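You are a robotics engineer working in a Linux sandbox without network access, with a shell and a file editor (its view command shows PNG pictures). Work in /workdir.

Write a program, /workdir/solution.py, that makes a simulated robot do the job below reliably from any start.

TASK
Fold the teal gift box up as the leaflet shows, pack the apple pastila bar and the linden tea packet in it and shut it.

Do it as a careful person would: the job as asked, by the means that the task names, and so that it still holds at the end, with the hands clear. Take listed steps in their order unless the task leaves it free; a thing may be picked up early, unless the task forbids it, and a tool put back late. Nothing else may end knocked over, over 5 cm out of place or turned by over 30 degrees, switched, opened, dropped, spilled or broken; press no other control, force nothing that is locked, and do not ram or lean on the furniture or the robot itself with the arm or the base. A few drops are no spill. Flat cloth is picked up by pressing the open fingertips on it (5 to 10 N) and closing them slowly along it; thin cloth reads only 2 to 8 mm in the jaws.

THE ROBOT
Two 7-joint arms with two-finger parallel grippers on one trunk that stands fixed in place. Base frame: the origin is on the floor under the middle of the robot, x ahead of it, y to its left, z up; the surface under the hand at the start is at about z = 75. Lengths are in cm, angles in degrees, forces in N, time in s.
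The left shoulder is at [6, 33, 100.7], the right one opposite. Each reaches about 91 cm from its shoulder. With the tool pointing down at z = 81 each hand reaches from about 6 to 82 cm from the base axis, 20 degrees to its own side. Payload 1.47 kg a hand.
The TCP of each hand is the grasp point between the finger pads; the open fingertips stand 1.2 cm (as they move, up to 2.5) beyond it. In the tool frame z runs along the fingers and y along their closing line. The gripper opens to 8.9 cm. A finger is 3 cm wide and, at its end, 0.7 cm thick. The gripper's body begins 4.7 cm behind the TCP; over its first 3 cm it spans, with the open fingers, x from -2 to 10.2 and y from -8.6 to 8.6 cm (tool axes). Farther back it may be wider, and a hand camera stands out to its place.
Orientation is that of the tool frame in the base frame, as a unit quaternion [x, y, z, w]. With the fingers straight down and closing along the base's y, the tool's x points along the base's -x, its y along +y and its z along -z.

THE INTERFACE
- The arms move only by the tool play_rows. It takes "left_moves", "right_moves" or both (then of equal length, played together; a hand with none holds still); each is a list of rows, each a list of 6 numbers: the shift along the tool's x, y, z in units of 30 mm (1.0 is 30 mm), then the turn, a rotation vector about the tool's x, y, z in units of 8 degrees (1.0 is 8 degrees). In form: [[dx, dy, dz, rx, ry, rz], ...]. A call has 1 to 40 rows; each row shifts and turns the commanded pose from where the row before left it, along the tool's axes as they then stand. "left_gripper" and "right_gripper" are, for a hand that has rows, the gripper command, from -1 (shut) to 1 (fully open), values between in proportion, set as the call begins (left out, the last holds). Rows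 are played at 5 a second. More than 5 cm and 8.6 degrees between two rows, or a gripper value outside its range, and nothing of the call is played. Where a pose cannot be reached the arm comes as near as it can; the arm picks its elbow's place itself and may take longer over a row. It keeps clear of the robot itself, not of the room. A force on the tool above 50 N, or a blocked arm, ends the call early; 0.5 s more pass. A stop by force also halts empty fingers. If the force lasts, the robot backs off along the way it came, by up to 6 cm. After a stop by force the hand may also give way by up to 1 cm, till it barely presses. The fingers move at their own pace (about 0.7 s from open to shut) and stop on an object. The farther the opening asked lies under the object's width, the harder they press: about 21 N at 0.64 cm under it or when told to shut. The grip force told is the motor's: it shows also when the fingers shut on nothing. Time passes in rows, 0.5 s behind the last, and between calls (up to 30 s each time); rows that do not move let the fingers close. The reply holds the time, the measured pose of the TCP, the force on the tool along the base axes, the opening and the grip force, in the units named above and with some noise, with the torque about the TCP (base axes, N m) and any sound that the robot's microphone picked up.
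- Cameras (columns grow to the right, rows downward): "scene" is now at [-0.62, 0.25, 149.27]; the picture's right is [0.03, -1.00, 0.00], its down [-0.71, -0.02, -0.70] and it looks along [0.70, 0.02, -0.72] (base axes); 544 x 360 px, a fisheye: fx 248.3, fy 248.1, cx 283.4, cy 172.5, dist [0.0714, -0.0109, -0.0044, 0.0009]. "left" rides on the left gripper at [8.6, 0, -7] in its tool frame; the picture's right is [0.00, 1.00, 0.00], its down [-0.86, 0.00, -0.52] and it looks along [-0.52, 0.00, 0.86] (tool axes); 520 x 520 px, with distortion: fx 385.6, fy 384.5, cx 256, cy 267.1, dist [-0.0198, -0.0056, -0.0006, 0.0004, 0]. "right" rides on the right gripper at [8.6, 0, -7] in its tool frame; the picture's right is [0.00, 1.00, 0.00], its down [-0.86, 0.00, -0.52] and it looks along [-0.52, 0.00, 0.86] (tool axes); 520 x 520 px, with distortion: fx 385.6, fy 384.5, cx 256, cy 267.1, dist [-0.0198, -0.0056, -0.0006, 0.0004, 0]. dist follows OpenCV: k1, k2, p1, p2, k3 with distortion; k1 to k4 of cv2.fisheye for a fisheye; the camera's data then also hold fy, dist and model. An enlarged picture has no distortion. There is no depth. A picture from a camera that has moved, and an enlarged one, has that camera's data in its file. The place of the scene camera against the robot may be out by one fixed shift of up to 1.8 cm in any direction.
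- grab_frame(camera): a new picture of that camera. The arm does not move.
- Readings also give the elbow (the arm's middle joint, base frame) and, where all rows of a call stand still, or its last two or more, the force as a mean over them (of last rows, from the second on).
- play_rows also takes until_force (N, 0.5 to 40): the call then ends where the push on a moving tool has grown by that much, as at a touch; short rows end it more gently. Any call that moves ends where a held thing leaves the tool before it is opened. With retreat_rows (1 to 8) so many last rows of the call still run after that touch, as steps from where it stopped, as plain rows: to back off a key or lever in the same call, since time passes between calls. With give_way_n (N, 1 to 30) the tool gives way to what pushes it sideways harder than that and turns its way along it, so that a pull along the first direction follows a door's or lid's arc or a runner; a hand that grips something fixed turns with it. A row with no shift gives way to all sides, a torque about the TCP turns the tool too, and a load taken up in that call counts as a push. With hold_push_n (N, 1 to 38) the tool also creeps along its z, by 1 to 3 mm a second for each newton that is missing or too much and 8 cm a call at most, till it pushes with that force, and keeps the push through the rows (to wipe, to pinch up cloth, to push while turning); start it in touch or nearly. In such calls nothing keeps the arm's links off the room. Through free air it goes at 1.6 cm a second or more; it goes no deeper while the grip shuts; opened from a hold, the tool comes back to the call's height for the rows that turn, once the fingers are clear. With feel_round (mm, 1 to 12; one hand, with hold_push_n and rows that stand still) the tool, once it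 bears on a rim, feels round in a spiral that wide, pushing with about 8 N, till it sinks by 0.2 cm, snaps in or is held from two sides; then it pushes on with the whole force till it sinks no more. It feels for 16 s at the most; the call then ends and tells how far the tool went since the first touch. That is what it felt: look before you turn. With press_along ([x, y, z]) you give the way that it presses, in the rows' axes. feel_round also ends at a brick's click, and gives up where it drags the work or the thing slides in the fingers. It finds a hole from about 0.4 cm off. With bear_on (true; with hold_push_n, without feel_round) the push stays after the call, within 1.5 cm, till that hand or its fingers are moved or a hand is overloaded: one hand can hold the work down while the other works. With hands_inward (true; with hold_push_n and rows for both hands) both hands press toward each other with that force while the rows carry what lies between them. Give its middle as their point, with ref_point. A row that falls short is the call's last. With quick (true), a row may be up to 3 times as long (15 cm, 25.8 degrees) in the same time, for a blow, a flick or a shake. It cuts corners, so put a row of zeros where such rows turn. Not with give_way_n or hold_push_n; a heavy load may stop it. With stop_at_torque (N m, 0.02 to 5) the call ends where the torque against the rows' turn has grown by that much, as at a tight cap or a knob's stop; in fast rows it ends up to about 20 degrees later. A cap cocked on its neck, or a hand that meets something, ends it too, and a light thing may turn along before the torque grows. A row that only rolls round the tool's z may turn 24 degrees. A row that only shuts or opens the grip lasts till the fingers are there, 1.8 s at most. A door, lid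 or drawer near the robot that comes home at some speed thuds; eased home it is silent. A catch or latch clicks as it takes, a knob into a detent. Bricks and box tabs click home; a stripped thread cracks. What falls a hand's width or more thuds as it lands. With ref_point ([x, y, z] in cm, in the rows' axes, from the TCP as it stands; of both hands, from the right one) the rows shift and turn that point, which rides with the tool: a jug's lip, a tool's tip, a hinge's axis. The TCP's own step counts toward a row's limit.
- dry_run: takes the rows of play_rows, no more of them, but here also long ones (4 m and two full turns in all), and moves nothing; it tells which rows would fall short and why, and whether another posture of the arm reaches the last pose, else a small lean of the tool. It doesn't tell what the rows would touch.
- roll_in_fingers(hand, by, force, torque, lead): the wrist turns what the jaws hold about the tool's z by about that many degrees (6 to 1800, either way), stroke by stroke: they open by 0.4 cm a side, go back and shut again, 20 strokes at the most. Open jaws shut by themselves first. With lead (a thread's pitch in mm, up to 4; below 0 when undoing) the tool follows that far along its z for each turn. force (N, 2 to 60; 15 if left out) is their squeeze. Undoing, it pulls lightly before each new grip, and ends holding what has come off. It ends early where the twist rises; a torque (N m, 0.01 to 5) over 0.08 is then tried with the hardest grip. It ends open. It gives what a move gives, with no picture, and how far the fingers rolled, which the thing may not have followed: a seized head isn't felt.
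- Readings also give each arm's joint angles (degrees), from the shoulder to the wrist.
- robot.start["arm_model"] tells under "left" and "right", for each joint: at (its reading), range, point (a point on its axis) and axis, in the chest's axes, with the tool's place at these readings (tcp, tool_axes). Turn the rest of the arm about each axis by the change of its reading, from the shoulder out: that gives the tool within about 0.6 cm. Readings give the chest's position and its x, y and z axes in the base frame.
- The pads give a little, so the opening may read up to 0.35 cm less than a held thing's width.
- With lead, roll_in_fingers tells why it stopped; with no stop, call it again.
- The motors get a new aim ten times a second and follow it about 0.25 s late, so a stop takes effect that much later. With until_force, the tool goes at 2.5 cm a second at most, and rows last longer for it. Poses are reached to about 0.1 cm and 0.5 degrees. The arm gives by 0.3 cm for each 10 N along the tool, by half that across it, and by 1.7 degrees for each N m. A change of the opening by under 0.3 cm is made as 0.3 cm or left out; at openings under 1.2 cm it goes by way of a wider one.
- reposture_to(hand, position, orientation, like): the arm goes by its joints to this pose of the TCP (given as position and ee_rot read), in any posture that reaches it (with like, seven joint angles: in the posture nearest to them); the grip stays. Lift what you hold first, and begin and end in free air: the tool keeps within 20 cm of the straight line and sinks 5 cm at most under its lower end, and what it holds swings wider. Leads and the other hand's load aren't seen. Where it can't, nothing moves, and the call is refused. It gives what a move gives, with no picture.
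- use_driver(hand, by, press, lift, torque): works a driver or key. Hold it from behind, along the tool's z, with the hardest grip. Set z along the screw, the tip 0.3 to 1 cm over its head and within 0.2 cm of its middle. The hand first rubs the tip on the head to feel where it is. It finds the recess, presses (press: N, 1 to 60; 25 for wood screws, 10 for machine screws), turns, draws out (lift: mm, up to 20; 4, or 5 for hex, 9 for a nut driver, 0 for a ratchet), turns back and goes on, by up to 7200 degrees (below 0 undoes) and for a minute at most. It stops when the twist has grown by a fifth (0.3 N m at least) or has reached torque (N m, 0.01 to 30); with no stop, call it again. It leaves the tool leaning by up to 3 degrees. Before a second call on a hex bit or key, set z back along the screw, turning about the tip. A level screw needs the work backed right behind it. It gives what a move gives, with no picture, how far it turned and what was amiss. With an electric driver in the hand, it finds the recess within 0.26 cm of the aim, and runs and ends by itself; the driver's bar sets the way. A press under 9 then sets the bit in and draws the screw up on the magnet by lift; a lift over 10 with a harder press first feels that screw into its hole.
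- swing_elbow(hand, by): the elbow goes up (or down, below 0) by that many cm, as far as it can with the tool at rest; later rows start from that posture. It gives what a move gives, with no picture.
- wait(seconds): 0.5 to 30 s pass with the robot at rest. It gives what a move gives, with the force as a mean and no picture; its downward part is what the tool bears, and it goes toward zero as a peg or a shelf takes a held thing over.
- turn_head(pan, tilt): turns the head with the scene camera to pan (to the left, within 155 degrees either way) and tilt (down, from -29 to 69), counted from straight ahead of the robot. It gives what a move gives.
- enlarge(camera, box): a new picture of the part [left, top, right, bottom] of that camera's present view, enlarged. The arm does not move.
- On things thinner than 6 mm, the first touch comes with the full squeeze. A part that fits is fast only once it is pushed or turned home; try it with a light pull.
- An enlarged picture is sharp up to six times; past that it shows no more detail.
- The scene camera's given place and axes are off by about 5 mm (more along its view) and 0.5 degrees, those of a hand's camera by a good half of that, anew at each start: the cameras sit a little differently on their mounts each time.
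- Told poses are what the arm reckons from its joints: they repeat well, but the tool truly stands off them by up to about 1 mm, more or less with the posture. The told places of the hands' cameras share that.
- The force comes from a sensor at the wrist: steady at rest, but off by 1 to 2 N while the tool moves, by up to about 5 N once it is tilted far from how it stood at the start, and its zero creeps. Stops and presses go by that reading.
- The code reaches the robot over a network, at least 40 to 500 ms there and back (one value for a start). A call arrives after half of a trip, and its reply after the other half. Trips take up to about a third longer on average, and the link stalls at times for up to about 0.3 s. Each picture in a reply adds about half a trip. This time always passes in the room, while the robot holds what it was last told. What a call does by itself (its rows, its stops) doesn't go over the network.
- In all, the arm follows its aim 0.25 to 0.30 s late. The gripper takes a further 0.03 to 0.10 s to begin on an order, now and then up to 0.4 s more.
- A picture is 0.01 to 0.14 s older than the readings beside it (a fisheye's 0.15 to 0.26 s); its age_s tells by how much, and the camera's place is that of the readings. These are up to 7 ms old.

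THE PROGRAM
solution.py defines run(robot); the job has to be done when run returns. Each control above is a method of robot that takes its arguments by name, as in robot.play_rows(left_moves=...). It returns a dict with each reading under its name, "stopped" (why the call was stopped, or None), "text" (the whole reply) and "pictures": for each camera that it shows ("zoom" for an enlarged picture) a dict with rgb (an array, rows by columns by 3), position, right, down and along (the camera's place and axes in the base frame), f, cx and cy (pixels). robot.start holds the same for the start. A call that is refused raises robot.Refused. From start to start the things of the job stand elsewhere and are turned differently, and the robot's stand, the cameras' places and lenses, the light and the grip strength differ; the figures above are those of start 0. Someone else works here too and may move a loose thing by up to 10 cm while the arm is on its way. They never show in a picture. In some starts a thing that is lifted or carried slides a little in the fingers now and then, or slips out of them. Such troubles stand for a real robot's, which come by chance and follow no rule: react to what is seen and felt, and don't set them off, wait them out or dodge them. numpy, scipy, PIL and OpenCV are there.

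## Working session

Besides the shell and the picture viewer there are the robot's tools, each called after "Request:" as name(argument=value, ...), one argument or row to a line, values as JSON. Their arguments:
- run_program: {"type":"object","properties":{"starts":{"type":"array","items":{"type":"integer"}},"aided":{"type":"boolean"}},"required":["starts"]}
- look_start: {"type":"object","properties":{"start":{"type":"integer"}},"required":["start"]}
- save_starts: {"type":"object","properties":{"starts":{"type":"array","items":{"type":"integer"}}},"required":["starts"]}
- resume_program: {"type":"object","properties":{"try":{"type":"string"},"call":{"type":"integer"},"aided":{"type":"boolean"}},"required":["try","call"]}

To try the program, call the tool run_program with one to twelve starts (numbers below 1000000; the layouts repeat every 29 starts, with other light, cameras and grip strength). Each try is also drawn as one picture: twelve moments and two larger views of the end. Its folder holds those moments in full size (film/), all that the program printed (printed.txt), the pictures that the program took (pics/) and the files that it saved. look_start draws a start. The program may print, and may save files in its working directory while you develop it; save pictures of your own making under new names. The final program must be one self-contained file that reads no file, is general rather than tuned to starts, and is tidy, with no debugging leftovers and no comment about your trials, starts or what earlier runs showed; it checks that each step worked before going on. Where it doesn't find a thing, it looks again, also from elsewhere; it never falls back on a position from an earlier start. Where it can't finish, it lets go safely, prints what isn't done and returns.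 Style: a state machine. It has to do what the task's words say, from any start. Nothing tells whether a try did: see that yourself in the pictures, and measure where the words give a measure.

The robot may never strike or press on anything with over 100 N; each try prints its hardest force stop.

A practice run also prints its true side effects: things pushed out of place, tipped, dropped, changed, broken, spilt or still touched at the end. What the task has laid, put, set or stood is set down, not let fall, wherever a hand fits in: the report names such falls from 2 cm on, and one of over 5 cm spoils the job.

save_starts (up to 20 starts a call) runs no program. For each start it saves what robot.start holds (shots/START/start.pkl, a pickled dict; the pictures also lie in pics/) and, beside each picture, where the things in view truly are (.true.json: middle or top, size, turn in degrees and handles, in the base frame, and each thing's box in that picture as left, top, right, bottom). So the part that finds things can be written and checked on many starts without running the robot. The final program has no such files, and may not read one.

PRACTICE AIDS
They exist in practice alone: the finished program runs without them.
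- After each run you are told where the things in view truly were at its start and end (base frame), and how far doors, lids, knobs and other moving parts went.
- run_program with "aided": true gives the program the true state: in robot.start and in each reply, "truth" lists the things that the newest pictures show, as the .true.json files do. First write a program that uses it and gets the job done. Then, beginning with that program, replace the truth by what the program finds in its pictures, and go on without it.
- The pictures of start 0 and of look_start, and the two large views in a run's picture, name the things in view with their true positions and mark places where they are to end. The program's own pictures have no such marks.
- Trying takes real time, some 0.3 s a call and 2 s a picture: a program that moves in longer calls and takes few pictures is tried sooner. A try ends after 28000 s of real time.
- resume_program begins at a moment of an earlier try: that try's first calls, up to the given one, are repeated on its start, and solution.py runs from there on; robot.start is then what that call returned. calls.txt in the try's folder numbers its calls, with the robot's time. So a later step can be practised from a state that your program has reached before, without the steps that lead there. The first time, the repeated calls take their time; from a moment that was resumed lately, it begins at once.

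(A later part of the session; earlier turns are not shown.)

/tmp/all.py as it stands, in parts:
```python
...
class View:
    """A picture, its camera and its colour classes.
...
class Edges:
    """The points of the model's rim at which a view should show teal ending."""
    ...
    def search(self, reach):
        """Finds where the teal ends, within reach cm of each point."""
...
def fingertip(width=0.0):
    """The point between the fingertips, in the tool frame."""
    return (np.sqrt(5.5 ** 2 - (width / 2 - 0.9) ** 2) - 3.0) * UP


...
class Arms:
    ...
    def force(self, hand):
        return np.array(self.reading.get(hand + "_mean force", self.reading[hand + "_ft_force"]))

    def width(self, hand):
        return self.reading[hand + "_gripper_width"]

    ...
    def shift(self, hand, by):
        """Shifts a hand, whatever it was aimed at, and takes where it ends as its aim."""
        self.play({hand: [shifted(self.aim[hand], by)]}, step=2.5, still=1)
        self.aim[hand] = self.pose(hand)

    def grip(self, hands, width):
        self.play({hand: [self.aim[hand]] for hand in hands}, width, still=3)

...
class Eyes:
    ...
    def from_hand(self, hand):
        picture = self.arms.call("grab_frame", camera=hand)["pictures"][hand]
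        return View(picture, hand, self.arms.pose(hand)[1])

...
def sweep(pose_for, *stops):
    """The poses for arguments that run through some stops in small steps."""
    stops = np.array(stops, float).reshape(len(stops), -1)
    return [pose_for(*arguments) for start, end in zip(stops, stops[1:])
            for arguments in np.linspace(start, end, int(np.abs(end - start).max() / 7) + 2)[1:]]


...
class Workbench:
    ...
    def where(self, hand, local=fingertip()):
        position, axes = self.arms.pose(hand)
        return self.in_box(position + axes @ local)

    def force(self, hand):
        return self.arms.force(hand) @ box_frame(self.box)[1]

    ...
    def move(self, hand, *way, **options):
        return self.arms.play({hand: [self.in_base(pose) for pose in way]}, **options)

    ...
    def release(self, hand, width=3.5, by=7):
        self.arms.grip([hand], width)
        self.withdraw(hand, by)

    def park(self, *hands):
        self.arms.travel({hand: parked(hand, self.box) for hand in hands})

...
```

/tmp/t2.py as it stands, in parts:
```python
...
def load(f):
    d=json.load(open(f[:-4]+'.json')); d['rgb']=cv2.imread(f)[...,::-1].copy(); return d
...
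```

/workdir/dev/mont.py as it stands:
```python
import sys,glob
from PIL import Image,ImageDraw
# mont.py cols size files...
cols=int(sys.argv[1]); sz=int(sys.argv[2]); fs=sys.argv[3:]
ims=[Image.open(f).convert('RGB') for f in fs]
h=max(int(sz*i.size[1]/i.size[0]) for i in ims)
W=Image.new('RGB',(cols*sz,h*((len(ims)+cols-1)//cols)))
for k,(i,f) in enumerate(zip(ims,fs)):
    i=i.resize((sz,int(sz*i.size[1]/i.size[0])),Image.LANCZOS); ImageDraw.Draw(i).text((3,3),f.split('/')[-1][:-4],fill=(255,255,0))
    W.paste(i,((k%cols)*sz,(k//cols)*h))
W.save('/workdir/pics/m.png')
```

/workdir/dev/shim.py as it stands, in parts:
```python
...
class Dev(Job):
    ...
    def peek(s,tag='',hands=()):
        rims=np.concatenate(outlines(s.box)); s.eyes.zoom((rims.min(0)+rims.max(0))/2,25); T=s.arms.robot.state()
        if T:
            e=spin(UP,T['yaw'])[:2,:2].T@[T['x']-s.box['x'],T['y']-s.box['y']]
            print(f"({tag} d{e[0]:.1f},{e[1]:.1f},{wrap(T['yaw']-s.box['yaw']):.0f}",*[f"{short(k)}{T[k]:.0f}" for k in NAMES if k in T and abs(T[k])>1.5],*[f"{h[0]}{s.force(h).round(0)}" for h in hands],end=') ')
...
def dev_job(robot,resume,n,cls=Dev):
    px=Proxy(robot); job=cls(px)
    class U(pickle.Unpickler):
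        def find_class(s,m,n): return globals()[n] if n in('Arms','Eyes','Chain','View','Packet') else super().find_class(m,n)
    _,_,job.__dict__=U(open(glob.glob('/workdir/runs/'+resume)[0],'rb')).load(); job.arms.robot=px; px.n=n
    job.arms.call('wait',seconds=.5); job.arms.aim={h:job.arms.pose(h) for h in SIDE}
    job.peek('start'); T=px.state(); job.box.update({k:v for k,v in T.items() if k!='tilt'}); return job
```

```bash
cd /workdir; python -c "
import json
for t in json.load(open('shots/5/pics/000_scene.true.json'))['things']: 
    if 'gift' not in t['name']: print(t)
"; cat > dev/lint.py <<'E'
import ast,sys,builtins,glob
src=''.join(open(f).read() for f in sorted(glob.glob('/workdir/src/?_*.py'))); t=ast.parse(src)
defined=set(dir(builtins)); attrs=set(); used=set(); uattrs=set()
for n in ast.walk(t):
    if isinstance(n,(ast.FunctionDef,ast.ClassDef)): defined.add(n.name); attrs.add(n.name)
    elif isinstance(n,ast.arg): defined.add(n.arg)
    elif isinstance(n,ast.alias): defined.add(n.asname or n.name)
    elif isinstance(n,ast.ExceptHandler) and n.name: defined.add(n.name)
    elif isinstance(n,ast.Name): (defined if isinstance(n.ctx,ast.Store) else used).add(n.id)
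    elif isinstance(n,ast.Attribute):
        if isinstance(n.ctx,ast.Store): attrs.add(n.attr)
        elif ast.unparse(n.value) in('self','self.arms','self.eyes'): uattrs.add(n.attr)
        else: used.add('.'+n.attr)
print('undefined',{u for u in used if u[0]!='.'}-defined, uattrs-attrs)
print('unused',{d for d in defined-set(dir(builtins)) if d not in used and d not in uattrs and '.'+d not in used and f'"{d}"' not in src})
print('long',[i+1 for i,l in enumerate(src.split('\n')) if len(l)>120],len(src.split('\n')))
E
python dev/lint.py
```

```text
{'name': 'apple pastila bar', 'centre': [53.2, 32.0, 75.9], 'size': [11.0, 4.0, 1.8], 'yaw': -88.0, 'tilt': 0, 'foot_top_z': [75.0, 76.8], 'box': [253, 155, 283, 172]}
{'name': 'linden tea packet', 'centre': [51.8, -35.9, 75.9], 'size': [8.5, 5.2, 1.8], 'yaw': 99.0, 'tilt': 0, 'foot_top_z': [75.0, 76.8], 'box': [428, 212, 454, 232]}
undefined set() set()
unused {'_'}
long [] 1615
```

Request:
run_program(
  starts=[0,1,3,4],
  aided=true,
)

```text
start 0: the program ran to its end; ended at 53 s after 64 calls; force stops 0; side effects: none; picture: runs/073_start0/film.png
truly, at the start (base frame, cm): teal gift box middle [55.8, 19.1, 75.1], turned -66.0 degrees; apple pastila bar middle [56.8, 49.9, 75.9], turned -148.0 degrees; teal gift box inside top [56.1, 19.2, 75.3], turned -66.0 degrees; linden tea packet middle [55.0, -18.5, 75.9], turned -65.0 degrees; teal gift box right front ear middle [52.5, 5.7, 75.1], turned to -0.0 degrees (shut 90.0, open 0.0); teal gift box right inner wall middle [63.5, 1.8, 75.1], turned to 0.0 degrees (shut 90.0, open 0.0); teal gift box right wall top middle [62.1, 4.9, 75.1], turned to 0.0 degrees (shut 90.0, open 0.0); teal gift box right outer wall middle [60.7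, 8.1, 75.1], turned to -0.0 degrees (shut 90.0, open 0.0); teal gift box front wall middle [48.0, 15.6, 75.1], turned to 0.0 degrees (shut 90.0, open 0.0); teal gift box right back ear middle [67.9, 12.6, 75.1], turned to 0.0 degrees (shut 90.0, open 0.0); teal gift box left front ear middle [43.6, 25.5, 75.1], turned to -0.0 degrees (shut 90.0, open 0.0); teal gift box back wall middle [63.6, 22.6, 75.1], turned to -0.0 degrees (shut 90.0, open 0.0); scrap tray middle [53.5, 79.5, 76.4], turned -90.0 degrees; teal gift box left outer wall middle [50.9, 30.0, 75.1], turned to -0.0 degrees (shut 90.0, open 0.0)
truly, at the end (base frame, cm): teal gift box middle [55.8, 19.1, 75.1], turned -66.0 degrees; apple pastila bar middle [56.8, 49.9, 75.9], turned -148.0 degrees; teal gift box inside top [56.1, 19.2, 75.3], turned -66.0 degrees; linden tea packet middle [55.0, -18.5, 75.9], turned -65.0 degrees; teal gift box left inner wall middle [48.0, 36.3, 75.1], turned to 0.0 degrees (shut 90.0, open 0.0); teal gift box left wall top middle [49.4, 33.2, 75.1], turned to 0.0 degrees (shut 90.0, open 0.0); teal gift box left front ear middle [43.6, 25.5, 75.1], turned to -0.0 degrees (shut 90.0, open 0.0); teal gift box left outer wall middle [50.9, 30.0, 75.1], turned to -0.0 degrees (shut 90.0, open 0.0); teal gift box left back ear middle [59.0, 32.4, 75.1], turned to 0.0 degrees (shut 90.0, open 0.0); teal gift box front wall middle [48.0, 15.6, 75.1], turned to 0.0 degrees (shut 90.0, open 0.0); teal gift box left lid wing middle [67.1, 35.1, 75.1], turned to 0.0 degrees (shut 90.0, open 0.0)
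truly, parts that move: teal gift box right front ear turns from 90 (shut) to 0 (open) degrees: -0 at the start, -0 to -0 on the way, -0 at the end; teal gift box right inner wall turns from 90 (shut) to 0 (open) degrees: 0 at the start, 0 to 0 on the way, 0 at the end; teal gift box right wall top turns from 90 (shut) to 0 (open) degrees: 0 at the start, 0 to 0 on the way, 0 at the end; teal gift box right outer wall turns from 90 (shut) to 0 (open) degrees: -0 at the start, -0 to -0 on the way, -0 at the end; teal gift box front wall turns from 90 (shut) to 0 (open) degrees: 0 at the start, 0 to 0 on the way, 0 at the end; teal gift box right back ear turns from 90 (shut) to 0 (open) degrees: 0 at the start, 0 to 0 on the way, 0 at the end; teal gift box left front ear turns from 90 (shut) to 0 (open) degrees: -0 at the start, -0 to -0 on the way, -0 at the end; teal gift box back wall turns from 90 (shut) to 0 (open) degrees: -0 at the start, -0 to -0 on the way, -0 at the end

#0 survey F0 B0 L0: <6 a0.41 e0.97,-0.67,0.1> <11 a0.45 e0.03,-0.41,-0.0> <16 a0.41 e0.69,-1.09,-0.2> Trouble in finding the box: the box is not to be seen.

#16 survey F0 B0 L0: <22 a0.40 e0.98,-0.70,0.1> <27 a0.43 e0.03,-0.42,-0.0> <32 a0.40 e0.69,-1.05,-0.0> Trouble in finding the box: the box is not to be seen.

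#32 survey F0 B0 L0: <38 a0.42 e1.02,-0.69,0.2> <43 a0.46 e0.03,-0.42,-0.0> <48 a0.39 e0.71,-1.11,-0.0> Trouble in finding the box: the box is not to be seen.

#48 survey F0 B0 L0: <54 a0.41 e1.02,-0.70,0.2> <59 a0.45 e0.03,-0.42,0.0> <64 a0.39 e1.29,-1.04,0.2> Trouble in finding the box: the box is not to be seen.
Not done: finding the box, making room round the box, raising the front wall, creasing the front wall, raising the back wall, creasing the back wall, folding the ears in, rolling the side walls over into their slots, packing the tea and the bar, bending the lid's wings, creasing the lid's wings, shutting the lid, pressing the lid home.
real 97s

start 1: the program ran to its end; ended at 671 s after 319 calls; force stops 0; side effects: none; picture: runs/073_start1/film.png
truly, at the start (base frame, cm): teal gift box middle [52.2, -4.0, 75.1], turned -26.0 degrees; apple pastila bar middle [49.9, 31.5, 75.9], turned 104.0 degrees; teal gift box inside top [52.3, -3.7, 75.3], turned -26.0 degrees; linden tea packet middle [49.6, -37.7, 75.9], turned -48.0 degrees; teal gift box right front ear middle [58.3, -16.3, 75.1], turned to -0.0 degrees (shut 90.0, open 0.0); teal gift box front wall middle [48.5, -11.7, 75.1], turned to 0.0 degrees (shut 90.0, open 0.0); teal gift box right outer wall middle [63.0, -9.3, 75.1], turned to -0.0 degrees (shut 90.0, open 0.0); teal gift box left front ear middle [38.7, -6.9, 75.1], turned to -0.0 degrees (shut 90.0, open 0.0); teal gift box right wall top middle [66.1, -10.8, 75.1], turned to 0.0 degrees (shut 90.0, open 0.0); teal gift box right inner wall middle [69.2, -12.3, 75.1], turned to 0.0 degrees (shut 90.0, open 0.0); teal gift box left outer wall middle [41.4, 1.2, 75.1], turned to -0.0 degrees (shut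 90.0, open 0.0); teal gift box left inner wall middle [35.1, 4.2, 75.1], turned to 0.0 degrees (shut 90.0, open 0.0); teal gift box left back ear middle [46.0, 8.3, 75.1], turned to 0.0 degrees (shut 90.0, open 0.0); teal gift box left wall top middle [38.2, 2.7, 75.1], turned to 0.0 degrees (shut 90.0, open 0.0); teal gift box right back ear middle [65.6, -1.2, 75.1], turned to 0.0 degrees (shut 90.0, open 0.0); teal gift box left lid wing middle [50.5, 15.6, 75.1], turned to 0.0 degrees (shut 90.0, open 0.0)
truly, at the end (base frame, cm): teal gift box middle [49.3, -0.9, 75.1], turned 90.0 degrees; apple pastila bar middle [49.3, -0.7, 78.0], turned -89.0 degrees; teal gift box inside top [48.9, -0.9, 75.3], turned 90.0 degrees; linden tea packet middle [49.2, -0.9, 76.2], turned 1.0 degrees; scrap tray middle [48.5, 64.5, 76.4], turned -90.0 degrees
truly, parts that move: teal gift box right front ear turns from 90 (shut) to 0 (open) degrees: -0 at the start, -36 to 157.8 on the way, 89.5 at the end; teal gift box front wall turns from 90 (shut) to 0 (open) degrees: 0 at the start, 0 to 150.4 on the way, 89.2 at the end; teal gift box right outer wall turns from 90 (shut) to 0 (open) degrees: -0 at the start, -0 to 90.4 on the way, 89.6 at the end; teal gift box left front ear turns from 90 (shut) to 0 (open) degrees: -0 at the start, -36 to 156.7 on the way, 89.5 at the end; teal gift box right wall top turns from 90 (shut) to 0 (open) degrees: 0 at the start, 0 to 99.2 on the way, 93.2 at the end; teal gift box right inner wall turns from 90 (shut) to 0 (open) degrees: 0 at the start, 0 to 108.8 on the way, 86.2 at the end; teal gift box left outer wall turns from 90 (shut) to 0 (open) degrees: -0 at the start, -0 to 90.4 on the way, 89.6 at the end; teal gift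 box left inner wall turns from 90 (shut) to 0 (open) degrees: 0 at the start, 0 to 108.4 on the way, 86.1 at the end

#0 survey F0 B0 L0: <6 a0.96 e0.51,0.65,0.4> 
#15 make_room F0 B0 L0: 
#42 raise_front F0 B0 L0: 
#72 crease_front F90 B0 L0: <80 a0.96 Rfe-8/-18> 
#80 raise_back F83 B0 L0: <89 a0.91 tilt5.2/5> 
#99 crease_back F88 B35 L2: [107 stop: left tool] <109 a0.84 Rbe-8/-16> 
#109 fold_ears F88 B83 L-29: 
#141 fold_ears F89 B78 L-31: 
#163 lock_sides F89 B76 L-29: w0.93 [192 heard click, click] 
#200 lock_sides F92 B89 L-29: w0.93 [229 heard click, click] 
#232 pack F92 B88 L-29: yellow at [-44.5  -3.5   0. ] true [0.2 0.1 0.2] 0 False slide 0.12 [ 0.12 -0.12 12.01] 0 yellow at [-0.   0.4  0.3] true [0.2 0.1 0.2] 0 True 
#252 pack F92 B85 L-29: red at [ 31.5 -13.4   0. ] true [ 31.6 -13.5   1. ] 0 False slide -0.03 [ 0.28 -0.04  2.14] 0 red at [-0.1  0.2  2.1] true [0.2 0.4 3.1] 0 True 
#272 bend_wings F92 B82 L-29: 
#282 crease_wings F92 B82 L-25: w0.75 w0.81 <290 a0.88 lid33/20 tilt0.0/2 e-0.09,-0.32,0.5> 
#290 shut_lid F92 B86 L33: [299 stop: left tool] [308 stop: left tool] 
#313 press_lid F92 B85 L91: The box is folded, packed and shut.
real 1799s

start 3: the program ran to its end; ended at 845 s after 468 calls; force stops 3, the hardest at 55 N; side effects: none; picture: runs/073_start3/film.png
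truly, at the start (base frame, cm): teal gift box middle [54.1, 4.0, 75.1], turned -125.0 degrees; apple pastila bar middle [58.9, 39.7, 75.9], turned 145.0 degrees; teal gift box inside top [54.5, 3.8, 75.3], turned -125.0 degrees; linden tea packet middle [57.8, -24.5, 75.9], turned -124.0 degrees; teal gift box right wall top middle [45.2, -8.6, 75.1], turned to 0.0 degrees (shut 90.0, open 0.0); teal gift box right inner wall middle [43.2, -11.4, 75.1], turned to 0.0 degrees (shut 90.0, open 0.0); teal gift box right outer wall middle [47.2, -5.8, 75.1], turned to -0.0 degrees (shut 90.0, open 0.0); teal gift box right back ear middle [54.7, -9.7, 75.1], turned to 0.0 degrees (shut 90.0, open 0.0); teal gift box right front ear middle [41.0, 0.0, 75.1], turned to -0.0 degrees (shut 90.0, open 0.0); teal gift box left front ear middle [53.6, 17.8, 75.1], turned to -0.0 degrees (shut 90.0, open 0.0); teal gift box front wall middle [47.2, 9.0, 75.1], turned to 0.0 degrees (shut 90.0, open 0.0); teal gift box right lid wing middle [62.2, -13.9, 75.1], turned to 0.0 degrees (shut 90.0, open 0.0); teal gift box back wall middle [61.1, -0.9, 75.1], turned to -0.0 degrees (shut 90.0, open 0.0); teal gift box left outer wall middle [61.1, 13.8, 75.1], turned to -0.0 degrees (shut 90.0, open 0.0); teal gift box left wall top middle [63.1, 16.7, 75.1], turned to 0.0 degrees (shut 90.0, open 0.0); teal gift box lid middle [68.0, -5.8, 75.1], turned to -0.0 degrees (shut 90.0, open 0.0)
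truly, at the end (base frame, cm): teal gift box middle [49.7, -0.2, 75.1], turned 86.0 degrees; apple pastila bar middle [50.0, -0.1, 78.0], turned -95.0 degrees; teal gift box inside top [49.3, -0.1, 75.3], turned 86.0 degrees; linden tea packet middle [49.8, -0.2, 76.2], turned 175.0 degrees; scrap tray middle [53.5, 69.5, 76.4], turned -90.0 degrees
truly, parts that move: teal gift box right wall top turns from 90 (shut) to 0 (open) degrees: 0 at the start, -0.1 to 98.5 on the way, 93 at the end; teal gift box right inner wall turns from 90 (shut) to 0 (open) degrees: 0 at the start, 0 to 109.6 on the way, 86.3 at the end; teal gift box right outer wall turns from 90 (shut) to 0 (open) degrees: -0 at the start, -0.2 to 90.4 on the way, 89.6 at the end; teal gift box right back ear turns from 90 (shut) to 0 (open) degrees: 0 at the start, -27.9 to 157.9 on the way, 89.5 at the end; teal gift box right front ear turns from 90 (shut) to 0 (open) degrees: -0 at the start, -32.1 to 157.4 on the way, 89.5 at the end; teal gift box left front ear turns from 90 (shut) to 0 (open) degrees: -0 at the start, -32.1 to 158.5 on the way, 89.5 at the end; teal gift box front wall turns from 90 (shut) to 0 (open) degrees: 0 at the start, 0 to 149.6 on the way, 89.2 at the end; teal gift box right lid wing turns from 90 (shut) to 0 (open) degrees: 0 at the start, -0.6 to 172 on the way, 103.3 at the end
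5,-1.3> 
#63 make_room F0 B0 L0: 
#79 raise_front F0 B0 L0: <101 a0.97 moved1.1> 
#110 crease_front F90 B0 L0: <118 a0.90 Lfe-8/-15> 
#118 raise_back F81 B0 L0: <127 a0.92 tilt5.0/5> 
#137 crease_back F87 B35 L2: [140 stop: row 39 (left hand): the force on the tool passed its limit ] Trouble in creasing the back wall: the move was stopped: stopped in row 39 (left hand): the force on the tool passed its limit at 50 N (the readings are from after the stop); the commanded pose is now the measured one.

#148 recover F87 B35 L2: <149 a0.26 F93/86 e0.03,-1.19,2.8 moved9.3> <154 a0.75 moved3.2> 
#158 raise_back F87 B75 L0: <160 a0.77 lid0/-16> <164 a0.79 lid0/-16> <166 a0.29 lid1/-17> Trouble in raising the back wall: the box does not look as it should.

#170 recover F90 B75 L0: 
#175 raise_back F89 B80 L0: <177 a0.67 B80/65 lid0/-17> <181 a0.65 B80/65 lid0/-17> [188 stop: row 5 (left hand): the force on the tool passed its limit a] Trouble in raising the back wall: the move was stopped: stopped in row 5 (left hand): the force on the tool passed its limit at 55 N (the readings are from after the stop); the commanded pose is now the measured one.

#196 recover F89 B80 L0: <197 a0.93 moved7.2> 
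#201 raise_back F89 B62 L-17: [216 stop: row 5 (left hand): the force on the tool passed its limit a] Trouble in raising the back wall: the move was stopped: stopped in row 5 (left hand): the force on the tool passed its limit at 53 N (the readings are from after the stop); the commanded pose is now the measured one.

#224 recover F89 B62 L-17: <225 a0.92 moved7.7> 
#229 raise_back F89 B90 L-10: <231 a0.86 B90/60> <235 a0.89 B90/60> <237 a0.78 B90/60> 
#248 crease_back F87 B69 L-15: [256 stop: left tool] <258 a0.92 Lbe-8/-13> 
#258 fold_ears F86 B83 L-29: 
#290 fold_ears F89 B75 L-34: 
#312 lock_sides F89 B78 L-31: w0.92 [342 heard click, click] 
#349 lock_sides F90 B89 L-31: [370 stop: left tool] [372 heard click, click] w0.92 
#382 pack F91 B88 L-31: yellow at [-27.6 -12.2   0. ] true [-0.1  0.1  0.1] 0 False slide 0.12 [ 0.11  0.04 12.14] 0 yellow at [0.2 0.1 0.3] true [-0.1  0.1  0.1] 0 True 
#402 pack F91 B85 L-31: red at [39.8 -8.5  0. ] true [39.9 -8.5  0.9] 0 False slide 0.09 [0.1  0.01 2.04] 0 red at [0.  0.  2.1] true [0. 0. 3.] 0 True 
#422 bend_wings F91 B83 L-31: 
#432 crease_wings F91 B82 L-27: w0.85 w0.75 <440 a0.88 lid32/20 tilt0.0/2> 
#440 shut_lid F91 B86 L32: [457 stop: left tool] 
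#462 press_lid F91 B85 L95: The box is folded, packed and shut.
real 2186s

start 4: the program ran to its end; ended at 654 s after 320 calls; force stops 0; side effects: none; picture: runs/073_start4/film.png
truly, at the start (base frame, cm): teal gift box middle [58.7, 4.4, 75.1], turned -74.0 degrees; apple pastila bar middle [59.5, 35.0, 75.9], turned 89.0 degrees; teal gift box inside top [59.0, 4.5, 75.3], turned -74.0 degrees; linden tea packet middle [57.8, -28.2, 75.9], turned -129.0 degrees; teal gift box left inner wall middle [53.5, 22.6, 75.1], turned to 0.0 degrees (shut 90.0, open 0.0); teal gift box right front ear middle [53.5, -8.4, 75.1], turned to -0.0 degrees (shut 90.0, open 0.0); teal gift box left wall top middle [54.5, 19.3, 75.1], turned to 0.0 degrees (shut 90.0, open 0.0); teal gift box left outer wall middle [55.4, 15.9, 75.1], turned to -0.0 degrees (shut 90.0, open 0.0); teal gift box left front ear middle [47.6, 12.6, 75.1], turned to -0.0 degrees (shut 90.0, open 0.0); teal gift box front wall middle [50.5, 2.1, 75.1], turned to 0.0 degrees (shut 90.0, open 0.0); teal gift box right outer wall middle [61.9, -7.2, 75.1], turned to -0.0 degrees (shut 90.0, open 0.0); teal gift box right wall top middle [62.9, -10.5, 75.1], turned to 0.0 degrees (shut 90.0, open 0.0); teal gift box right inner wall middle [63.8, -13.8, 75.1], turned to 0.0 degrees (shut 90.0, open 0.0); teal gift box left back ear middle [63.8, 17.1, 75.1], turned to 0.0 degrees (shut 90.0, open 0.0); teal gift box right back ear middle [69.7, -3.8, 75.1], turned to 0.0 degrees (shut 90.0, open 0.0); teal gift box left lid wing middle [72.3, 18.6, 75.1], turned to 0.0 degrees (shut 90.0, open 0.0)
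truly, at the end (base frame, cm): teal gift box middle [48.4, 0.3, 75.1], turned 87.0 degrees; apple pastila bar middle [48.6, 0.1, 78.0], turned 87.0 degrees; teal gift box inside top [48.0, 0.3, 75.3], turned 87.0 degrees; linden tea packet middle [47.7, 0.3, 76.2], turned 177.0 degrees; scrap tray middle [58.5, 69.5, 76.4], turned -90.0 degrees
truly, parts that move: teal gift box left inner wall turns from 90 (shut) to 0 (open) degrees: 0 at the start, 0 to 109.1 on the way, 86.3 at the end; teal gift box right front ear turns from 90 (shut) to 0 (open) degrees: -0 at the start, -27.5 to 152.7 on the way, 89.5 at the end; teal gift box left wall top turns from 90 (shut) to 0 (open) degrees: 0 at the start, 0 to 98.9 on the way, 93.1 at the end; teal gift box left outer wall turns from 90 (shut) to 0 (open) degrees: -0 at the start, -2 to 90.4 on the way, 89.6 at the end; teal gift box left front ear turns from 90 (shut) to 0 (open) degrees: -0 at the start, -27.5 to 156.6 on the way, 89.5 at the end; teal gift box front wall turns from 90 (shut) to 0 (open) degrees: 0 at the start, 0 to 148 on the way, 89.2 at the end; teal gift box right outer wall turns from 90 (shut) to 0 (open) degrees: -0 at the start, -0 to 90.4 on the way, 89.6 at the end; teal gift box right wall top turns from 90 (shut) to 0 (open) degrees: 0 at the start, 0 to 99.2 on the way, 93.1 at the end

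#0 survey F0 B0 L0: <6 a0.85 e0.30,0.12,0.3> 
#15 make_room F0 B0 L0: 
#42 raise_front F0 B0 L0: <65 a0.91 moved1.0> 
#74 crease_front F88 B0 L0: <82 a0.92 Rfe-8/-12> 
#82 raise_back F82 B0 L0: <91 a0.88 tilt4.8/5> 
#101 crease_back F88 B35 L2: [109 stop: left tool] <111 a0.92 Rbe-8/-12> 
#111 fold_ears F87 B82 L-28: 
#143 fold_ears F89 B81 L-28: 
#165 lock_sides F89 B81 L-28: w0.91 [196 heard click, click] 
#202 lock_sides F92 B88 L-28: w0.91 [225 heard click, click] 
#234 pack F92 B88 L-28: yellow at [-37.6 -11.8   0. ] true [ 0.  -0.  -0.1] 0 False slide 0.30 [ 0.16  0.01 12.25] 0 yellow at [-0.1  0.3  0.3] true [ 0.  -0.  -0.1] 0 True 
#254 pack F92 B85 L-28: red at [ 34.6 -14.3   0. ] true [ 34.8 -14.3   0.7] 0 False slide 0.16 [ 0.18 -0.02  2.2 ] 0 red at [-0.2  0.2  2.1] true [-0.2  0.1  2.8] 0 True 
#274 bend_wings F92 B85 L-28: 
#284 crease_wings F92 B84 L-24: w0.79 w0.79 <292 a0.87 lid29/22> 
#292 shut_lid F92 B86 L29: [309 stop: left tool] 
#314 press_lid F92 B85 L91: The box is folded, packed and shut.
real 1767s
```

```bash
cd /workdir; head -12 runs/073_start3/printed.txt | cut -c1-400; cat > dev/ov.py <<'E'
import sys,json,glob,time; sys.path.insert(0,'/workdir/dev')
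from shim import *
def overlay(v,st,S=1.5):
    e=Edges(v,st).search(.4); im=cv2.resize(np.uint8(v.rgb[...,::-1]),None,fx=S,fy=S,interpolation=cv2.INTER_CUBIC)
    for p,f,g,u in zip(e.pixels,e.found,e.gap,e.unhidden):
        cv2.circle(im,tuple(int(round((c+.5)*S-.5)) for c in p),2,(0,255,0) if f and abs(g)<.2*e.scale else (0,0,255) if u else (255,0,255),-1)
    return im
def looks(run): return {l[0]:l for l in pickle.load(open(glob.glob(f'/workdir/runs/{run}/looks.pkl')[0],'rb'))}
def sheet(ims,cols=3,size=500):
    ims=[cv2.resize(i,(size,size),interpolation=cv2.INTER_AREA) for i in ims]; ims+=[np.zeros_like(ims[0])]*(-len(ims)%cols)
    cv2.imwrite('/workdir/pics/m.png',np.vstack([np.hstack(ims[i:i+cols]) for i in range(0,len(ims),cols)]))
if __name__=='__main__':
    ims=[]
    for a in sys.argv[1:]:
        run,ns=a.split(':'); L=looks(run)
        for n in ns.split(','): l=L[int(n)]; ims.append(overlay(View(l[1]),l[4]))
    sheet(ims,min(3,len(ims)))
E
python - <<'E'
import sys; sys.path.insert(0,'/workdir/dev')
from ov import *
ims=[]
for run in('073_start0','073_start3'):
    l=looks(run)[6]; v=View(l[1]); ims+=[overlay(v,l[4]),np.uint8(np.dstack([v.table*255,(v.teal>TEAL_LEVEL)*255,v.pale*255])),cv2.applyColorMap(np.uint8(np.clip(v.teal*255,0,255)),cv2.COLORMAP_JET)]
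    print(np.percentile(v.teal,[10,30,50,70,80,90,95]).round(2))
sheet(ims)
E
```

```text
#0 survey F0 B0 L0: <6 a0.55 e-0.20,0.37,-1.3> <11 a0.45 e-0.27,-0.26,-1.3> <16 a0.53 e0.20,0.99,-0.9> Trouble in finding the box: the box is not to be seen.

#16 survey F0 B0 L0: <22 a0.54 e-0.19,0.36,-1.3> <27 a0.47 e-0.25,-0.27,-1.3> <32 a0.54 e0.20,0.99,-0.9> Trouble in finding the box: the box is not to be seen.

#32 survey F0 B0 L0: <38 a0.49 e-0.14,0.51,-0.9> <43 a0.46 e-0.26,-0.27,-1.3> <48 a0.54 e0.21,0.99,-0.9> Trouble in finding the box: the box is not to be seen.

#48 survey F0 B0 L0: <54 a0.57 e-0.15,0.35,-1.3> 
#63 make_room F0 B0 L0: 
#79 raise_front F0 B0 L0: <101 a0.97 moved1.1> 
#110 crease_front F90 B0 L0: <118 a0.90 Lfe-8/-15> 
#118 raise_back F81 B0 L0: <127 a0.92 tilt5.0/5> 
[0.08 0.11 0.13 0.6  0.67 0.71 0.74]
[0.03 0.12 0.14 0.62 0.67 0.71 0.73]
```

View /workdir/pics/m.png

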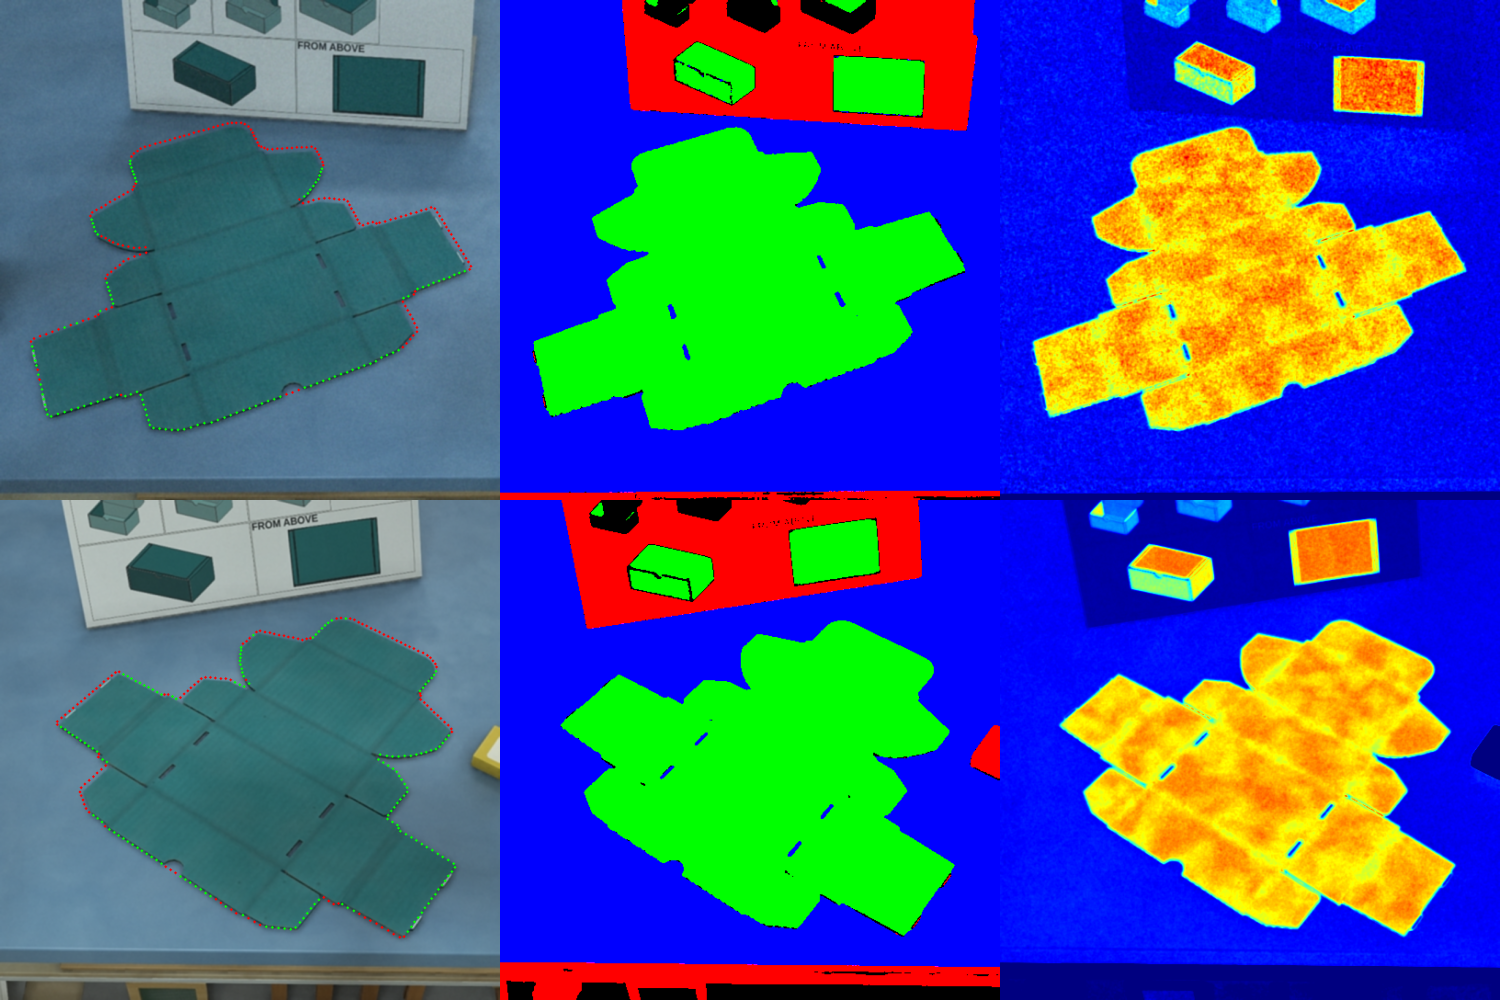

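```bash
cd /workdir; sed -n 135,150p runs/073_start3/calls.txt | cut -c1-260; ls runs/073_start3/film; python dev/ov.py 073_start3:137,149,154,166,197,231
```

```text
135 197.7 s play_rows
136 199.9 s play_rows
137 200.0 s enlarge
138 202.2 s play_rows
139 205.4 s play_rows
140 213.9 s play_rows
141 215.9 s play_rows
142 217.5 s play_rows
143 219.3 s play_rows
144 222.6 s play_rows
145 224.4 s play_rows
146 226.8 s play_rows
147 228.6 s play_rows
148 231.8 s play_rows
149 231.9 s enlarge
150 234.0 s turn_head
00_0s.png
01_30s.png
02_66s.png
03_96s.png
04_164s.png
05_237s.png
06_317s.png
07_384s.png
08_479s.png
09_561s.png
10_693s.png
11_845s.png
```

View /workdir/pics/m.png

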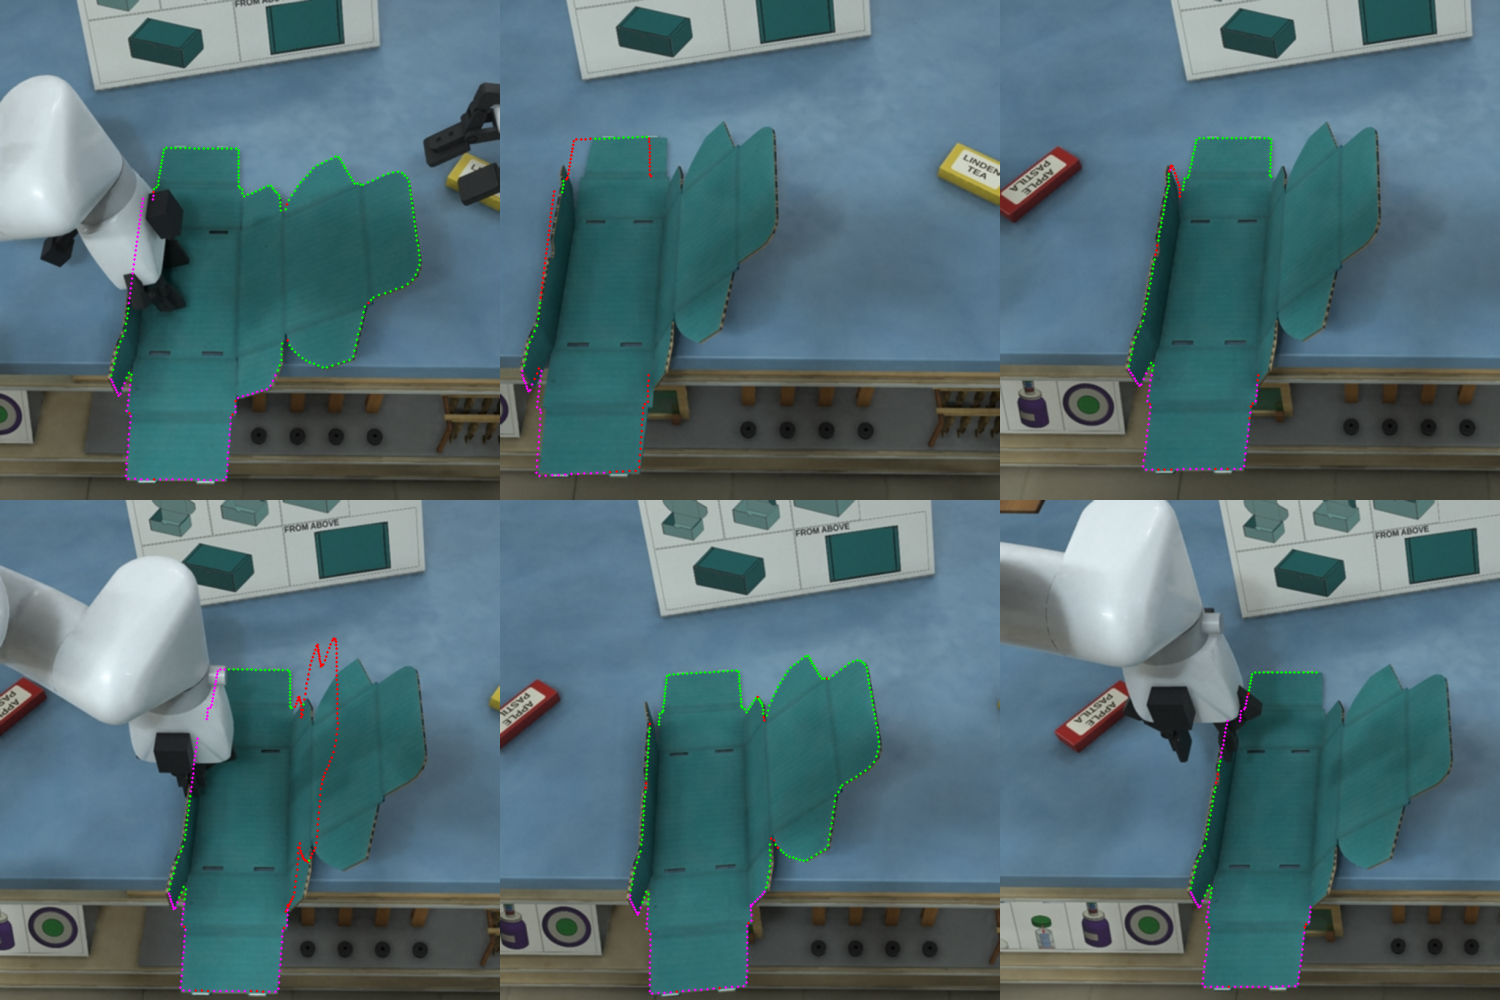

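```bash
cd /workdir; cat > solution.py <<'E'
import sys; sys.path.insert(0,'/workdir/dev')
from shim import *
def run(robot):
    j=dev_job(robot,'073_start3/job_137*',137); s=j
    hand, holder, rest = s.helper, s.carrier, s.box["back"]
    print('holder tip',s.where(holder,fingertip(5)),s.force(holder))
    push = partial(behind_back_wall, camera=s.side * EX)
    s.arms.grip([hand], 0)
    s.move(hand, push(28, rest - 6, 65), push(20, rest - 6, 65), step=2)
    s.move(hand, *sweep(push, (20, rest - 6, 65), (20, 82, 60), (4.8, 84, 50)), step=1.5,still=2)
    a0=84
    for a in (110,130,140,150,155,160):
        s.move(hand, *sweep(push, (4.8, a0, np.interp(a0,(84,160),(50,45))), (4.8, a, np.interp(a,(84,160),(50,45)))), step=1.5,still=2); a0=a
        s.peek(a,(hand,holder)); print(s.where(holder,fingertip(5)))
        if a in(140,155): s.eyes.from_hand(hand)
E
```

```text
(no output)
```

Request:
resume_program(
  try="runs/073_start3",
  call=137,
  aided=true,
)

```text
start 3: the program ran to its end; ended at 222 s after 19 calls; force stops 0; side effects: gift is still touched; gift back is still touched; gift lid is still touched; picture: runs/074_start3/film.png
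truly, at the start (base frame, cm): teal gift box middle [54.1, 4.0, 75.1], turned -125.0 degrees; apple pastila bar middle [58.9, 39.7, 75.9], turned 145.0 degrees; teal gift box inside top [54.5, 3.8, 75.3], turned -125.0 degrees; linden tea packet middle [57.8, -24.5, 75.9], turned -124.0 degrees; teal gift box right wall top middle [45.2, -8.6, 75.1], turned to 0.0 degrees (shut 90.0, open 0.0); teal gift box right inner wall middle [43.2, -11.4, 75.1], turned to 0.0 degrees (shut 90.0, open 0.0); teal gift box right outer wall middle [47.2, -5.8, 75.1], turned to -0.0 degrees (shut 90.0, open 0.0); teal gift box right back ear middle [54.7, -9.7, 75.1], turned to 0.0 degrees (shut 90.0, open 0.0); teal gift box right front ear middle [41.0, 0.0, 75.1], turned to -0.0 degrees (shut 90.0, open 0.0); teal gift box left front ear middle [53.6, 17.8, 75.1], turned to -0.0 degrees (shut 90.0, open 0.0); teal gift box front wall middle [47.2, 9.0, 75.1], turned to 0.0 degrees (shut 90.0, open 0.0); teal gift box right lid wing middle [62.2, -13.9, 75.1], turned to 0.0 degrees (shut 90.0, open 0.0); teal gift box back wall middle [61.1, -0.9, 75.1], turned to -0.0 degrees (shut 90.0, open 0.0); teal gift box left outer wall middle [61.1, 13.8, 75.1], turned to -0.0 degrees (shut 90.0, open 0.0); teal gift box left wall top middle [63.1, 16.7, 75.1], turned to 0.0 degrees (shut 90.0, open 0.0); teal gift box lid middle [68.0, -5.8, 75.1], turned to -0.0 degrees (shut 90.0, open 0.0)
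truly, at the end (base frame, cm): teal gift box middle [45.6, 8.7, 75.1], turned -180.0 degrees; apple pastila bar middle [58.9, 39.7, 75.9], turned 145.0 degrees; teal gift box inside top [45.6, 8.3, 75.3], turned -180.0 degrees; teal gift box back wall middle [45.6, 5.9, 76.9], turned to 145.4 degrees (shut 90.0, open 0.0); teal gift box front wall middle [45.6, 14.3, 78.3], turned to 86.2 degrees (shut 90.0, open 0.0); teal gift box lid middle [45.6, 8.5, 84.0], turned to -55.7 degrees (shut 90.0, open 0.0); teal gift box left back ear middle [56.3, 5.3, 77.6], turned to -23.5 degrees (shut 90.0, open 0.0); teal gift box right back ear middle [34.9, 5.2, 77.6], turned to -23.5 degrees (shut 90.0, open 0.0); teal gift box left front ear middle [56.4, 14.8, 78.1], turned to -11.1 degrees (shut 90.0, open 0.0); teal gift box left lid wing middle [55.6, 8.5, 84.0], turned to 0.6 degrees (shut 90.0, open 0.0); teal gift box right lid wing middle [35.6, 8.5, 84.0], turned to 0.0 degrees (shut 90.0, open 0.0); teal gift box right front ear middle [34.8, 14.9, 78.1], turned to -15.1 degrees (shut 90.0, open 0.0); teal gift box left outer wall middle [57.6, 8.7, 75.2], turned to 0.0 degrees (shut 90.0, open 0.0); teal gift box right outer wall middle [33.6, 8.7, 75.2], turned to 0.0 degrees (shut 90.0, open 0.0); teal gift box tuck flap middle [45.6, 8.5, 92.0], turned to 1.1 degrees (shut 90.0, open 0.0); teal gift box left wall top middle [61.1, 8.7, 75.2], turned to 0.0 degrees (shut 90.0, open 0.0)
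truly, parts that move: teal gift box right wall top turns from 90 (shut) to 0 (open) degrees: 0 at the start, 0 to 0 on the way, -0 at the end; teal gift box right inner wall turns from 90 (shut) to 0 (open) degrees: 0 at the start, 0 to 0 on the way, -0 at the end; teal gift box right outer wall turns from 90 (shut) to 0 (open) degrees: -0 at the start, -0 to 0.8 on the way, 0 at the end; teal gift box right back ear turns from 90 (shut) to 0 (open) degrees: 0 at the start, -23.5 to 0.1 on the way, -23.5 at the end; teal gift box right front ear turns from 90 (shut) to 0 (open) degrees: -0 at the start, -32.1 to -0 on the way, -15.1 at the end; teal gift box left front ear turns from 90 (shut) to 0 (open) degrees: -0 at the start, -32.1 to -0 on the way, -11.1 at the end; teal gift box front wall turns from 90 (shut) to 0 (open) degrees: 0 at the start, 0 to 149.6 on the way, 86.2 at the end; teal gift box right lid wing turns from 90 (shut) to 0 (open) degrees: 0 at the start, 0 to 0 on the way, 0 at the end
(start d0.1,0.0,0 F86 B36 Rfe-15 Lfe-11) holder tip [-0.24 -1.66  0.78] [ 5.56 -1.38 22.26]
(110 d-0.0,0.1,0 F86 B108 Rfe-15 Lfe-11 r[-0.  3. -1.] l[ 5. -1. 22.]) [-0.26 -1.66  0.78]
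(130 d-0.1,-0.2,0 F86 B121 lid-14 Rfe-15 Lfe-11 r[ 1. 10.  4.] l[ 4. -5. 21.]) [-0.39 -1.79  0.81]
(140 d-0.1,-0.2,0 F86 B130 lid-31 Rfe-15 Lfe-11 r[ 2. 12.  5.] l[ 3. -5. 21.]) [-0.39 -1.8   0.8 ]
(150 d-0.2,-0.4,-0 F86 B137 lid-43 Rfe-15 Rbe-5 Lfe-11 Lbe-5 r[ 2. 13.  9.] l[ 3. -7. 21.]) [-0.47 -1.9   0.77]
(155 d-0.2,-0.4,-0 F86 B141 lid-49 Rfe-15 Rbe-13 Lfe-11 Lbe-13 r[ 4. 15. 12.] l[ 4. -7. 21.]) [-0.47 -1.9   0.77]
(160 d-0.2,-0.4,-0 F86 B145 lid-56 Rfe-15 Rbe-23 Lfe-11 Lbe-23 r[ 5. 17. 16.] l[ 4. -7. 21.]) [-0.48 -1.9   0.77]
```

```bash
cd /workdir; ls runs/074_start3/pics/*.png | tail -8; python dev/mont.py 3 520 $(ls runs/074_start3/pics/*zoom.png | tail -4) $(ls runs/074_start3/pics/*right.png | tail -1) runs/074_start3/film/11*
```

```text
runs/074_start3/pics/173_zoom.png
runs/074_start3/pics/175_zoom.png
runs/074_start3/pics/177_zoom.png
runs/074_start3/pics/178_right.png
runs/074_start3/pics/180_zoom.png
runs/074_start3/pics/182_zoom.png
runs/074_start3/pics/183_right.png
runs/074_start3/pics/185_zoom.png
```

View /workdir/pics/m.png

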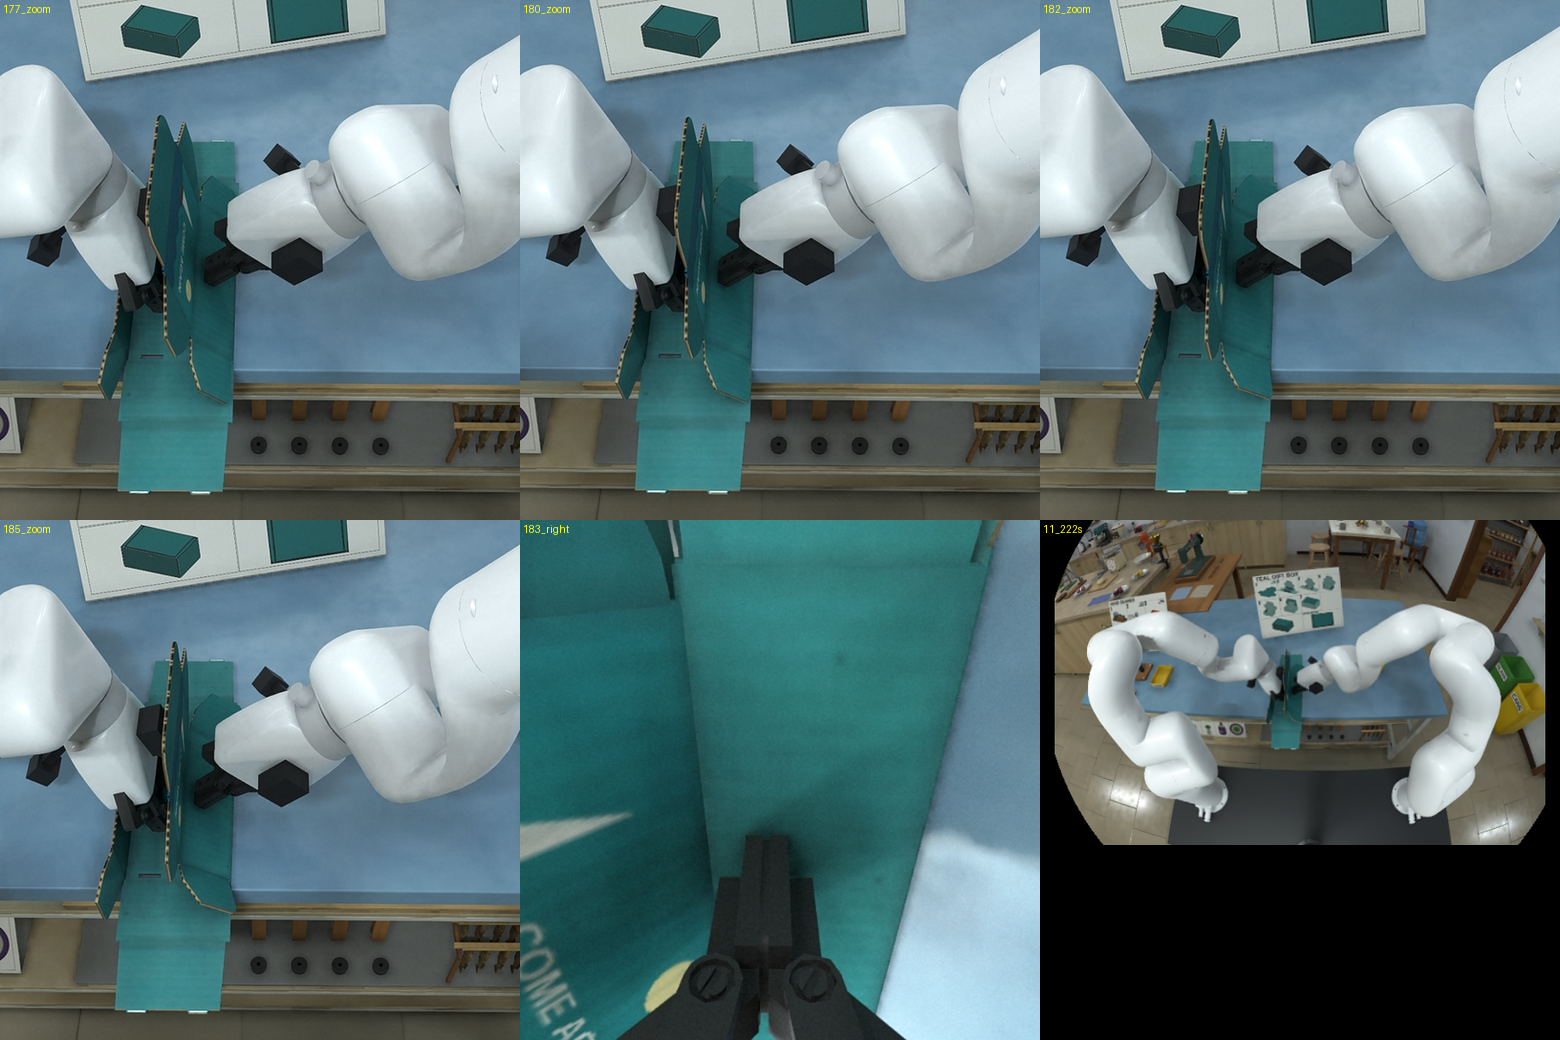

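```bash
cd /workdir; cat > solution.py <<'E'
import sys; sys.path.insert(0,'/workdir/dev')
from shim import *
def run(robot):
    print(robot.start['text'][:1500])
    j=dev_job(robot,'073_start3/job_137*',140); s=j
    hand, holder = s.helper, s.carrier
    print('holder tip',s.where(holder,fingertip(5)),s.force(holder),'ball',s.where(hand,BALL),s.force(hand))
    s.eyes.from_hand(hand); s.eyes.from_hand(holder)
    s.release(LEFT,s.arms.width(LEFT)+2,9); s.peek('rel',(LEFT,RIGHT))
    s.arms.shift(LEFT, max(0, 20 - s.where(LEFT)[2]) * UP); s.peek('up',(LEFT,RIGHT))
    s.park(LEFT); s.peek('park',(LEFT,RIGHT))
    s.release(RIGHT,s.arms.width(RIGHT)+2,9); s.peek('rel',(LEFT,RIGHT))
E
```

```text
(no output)
```

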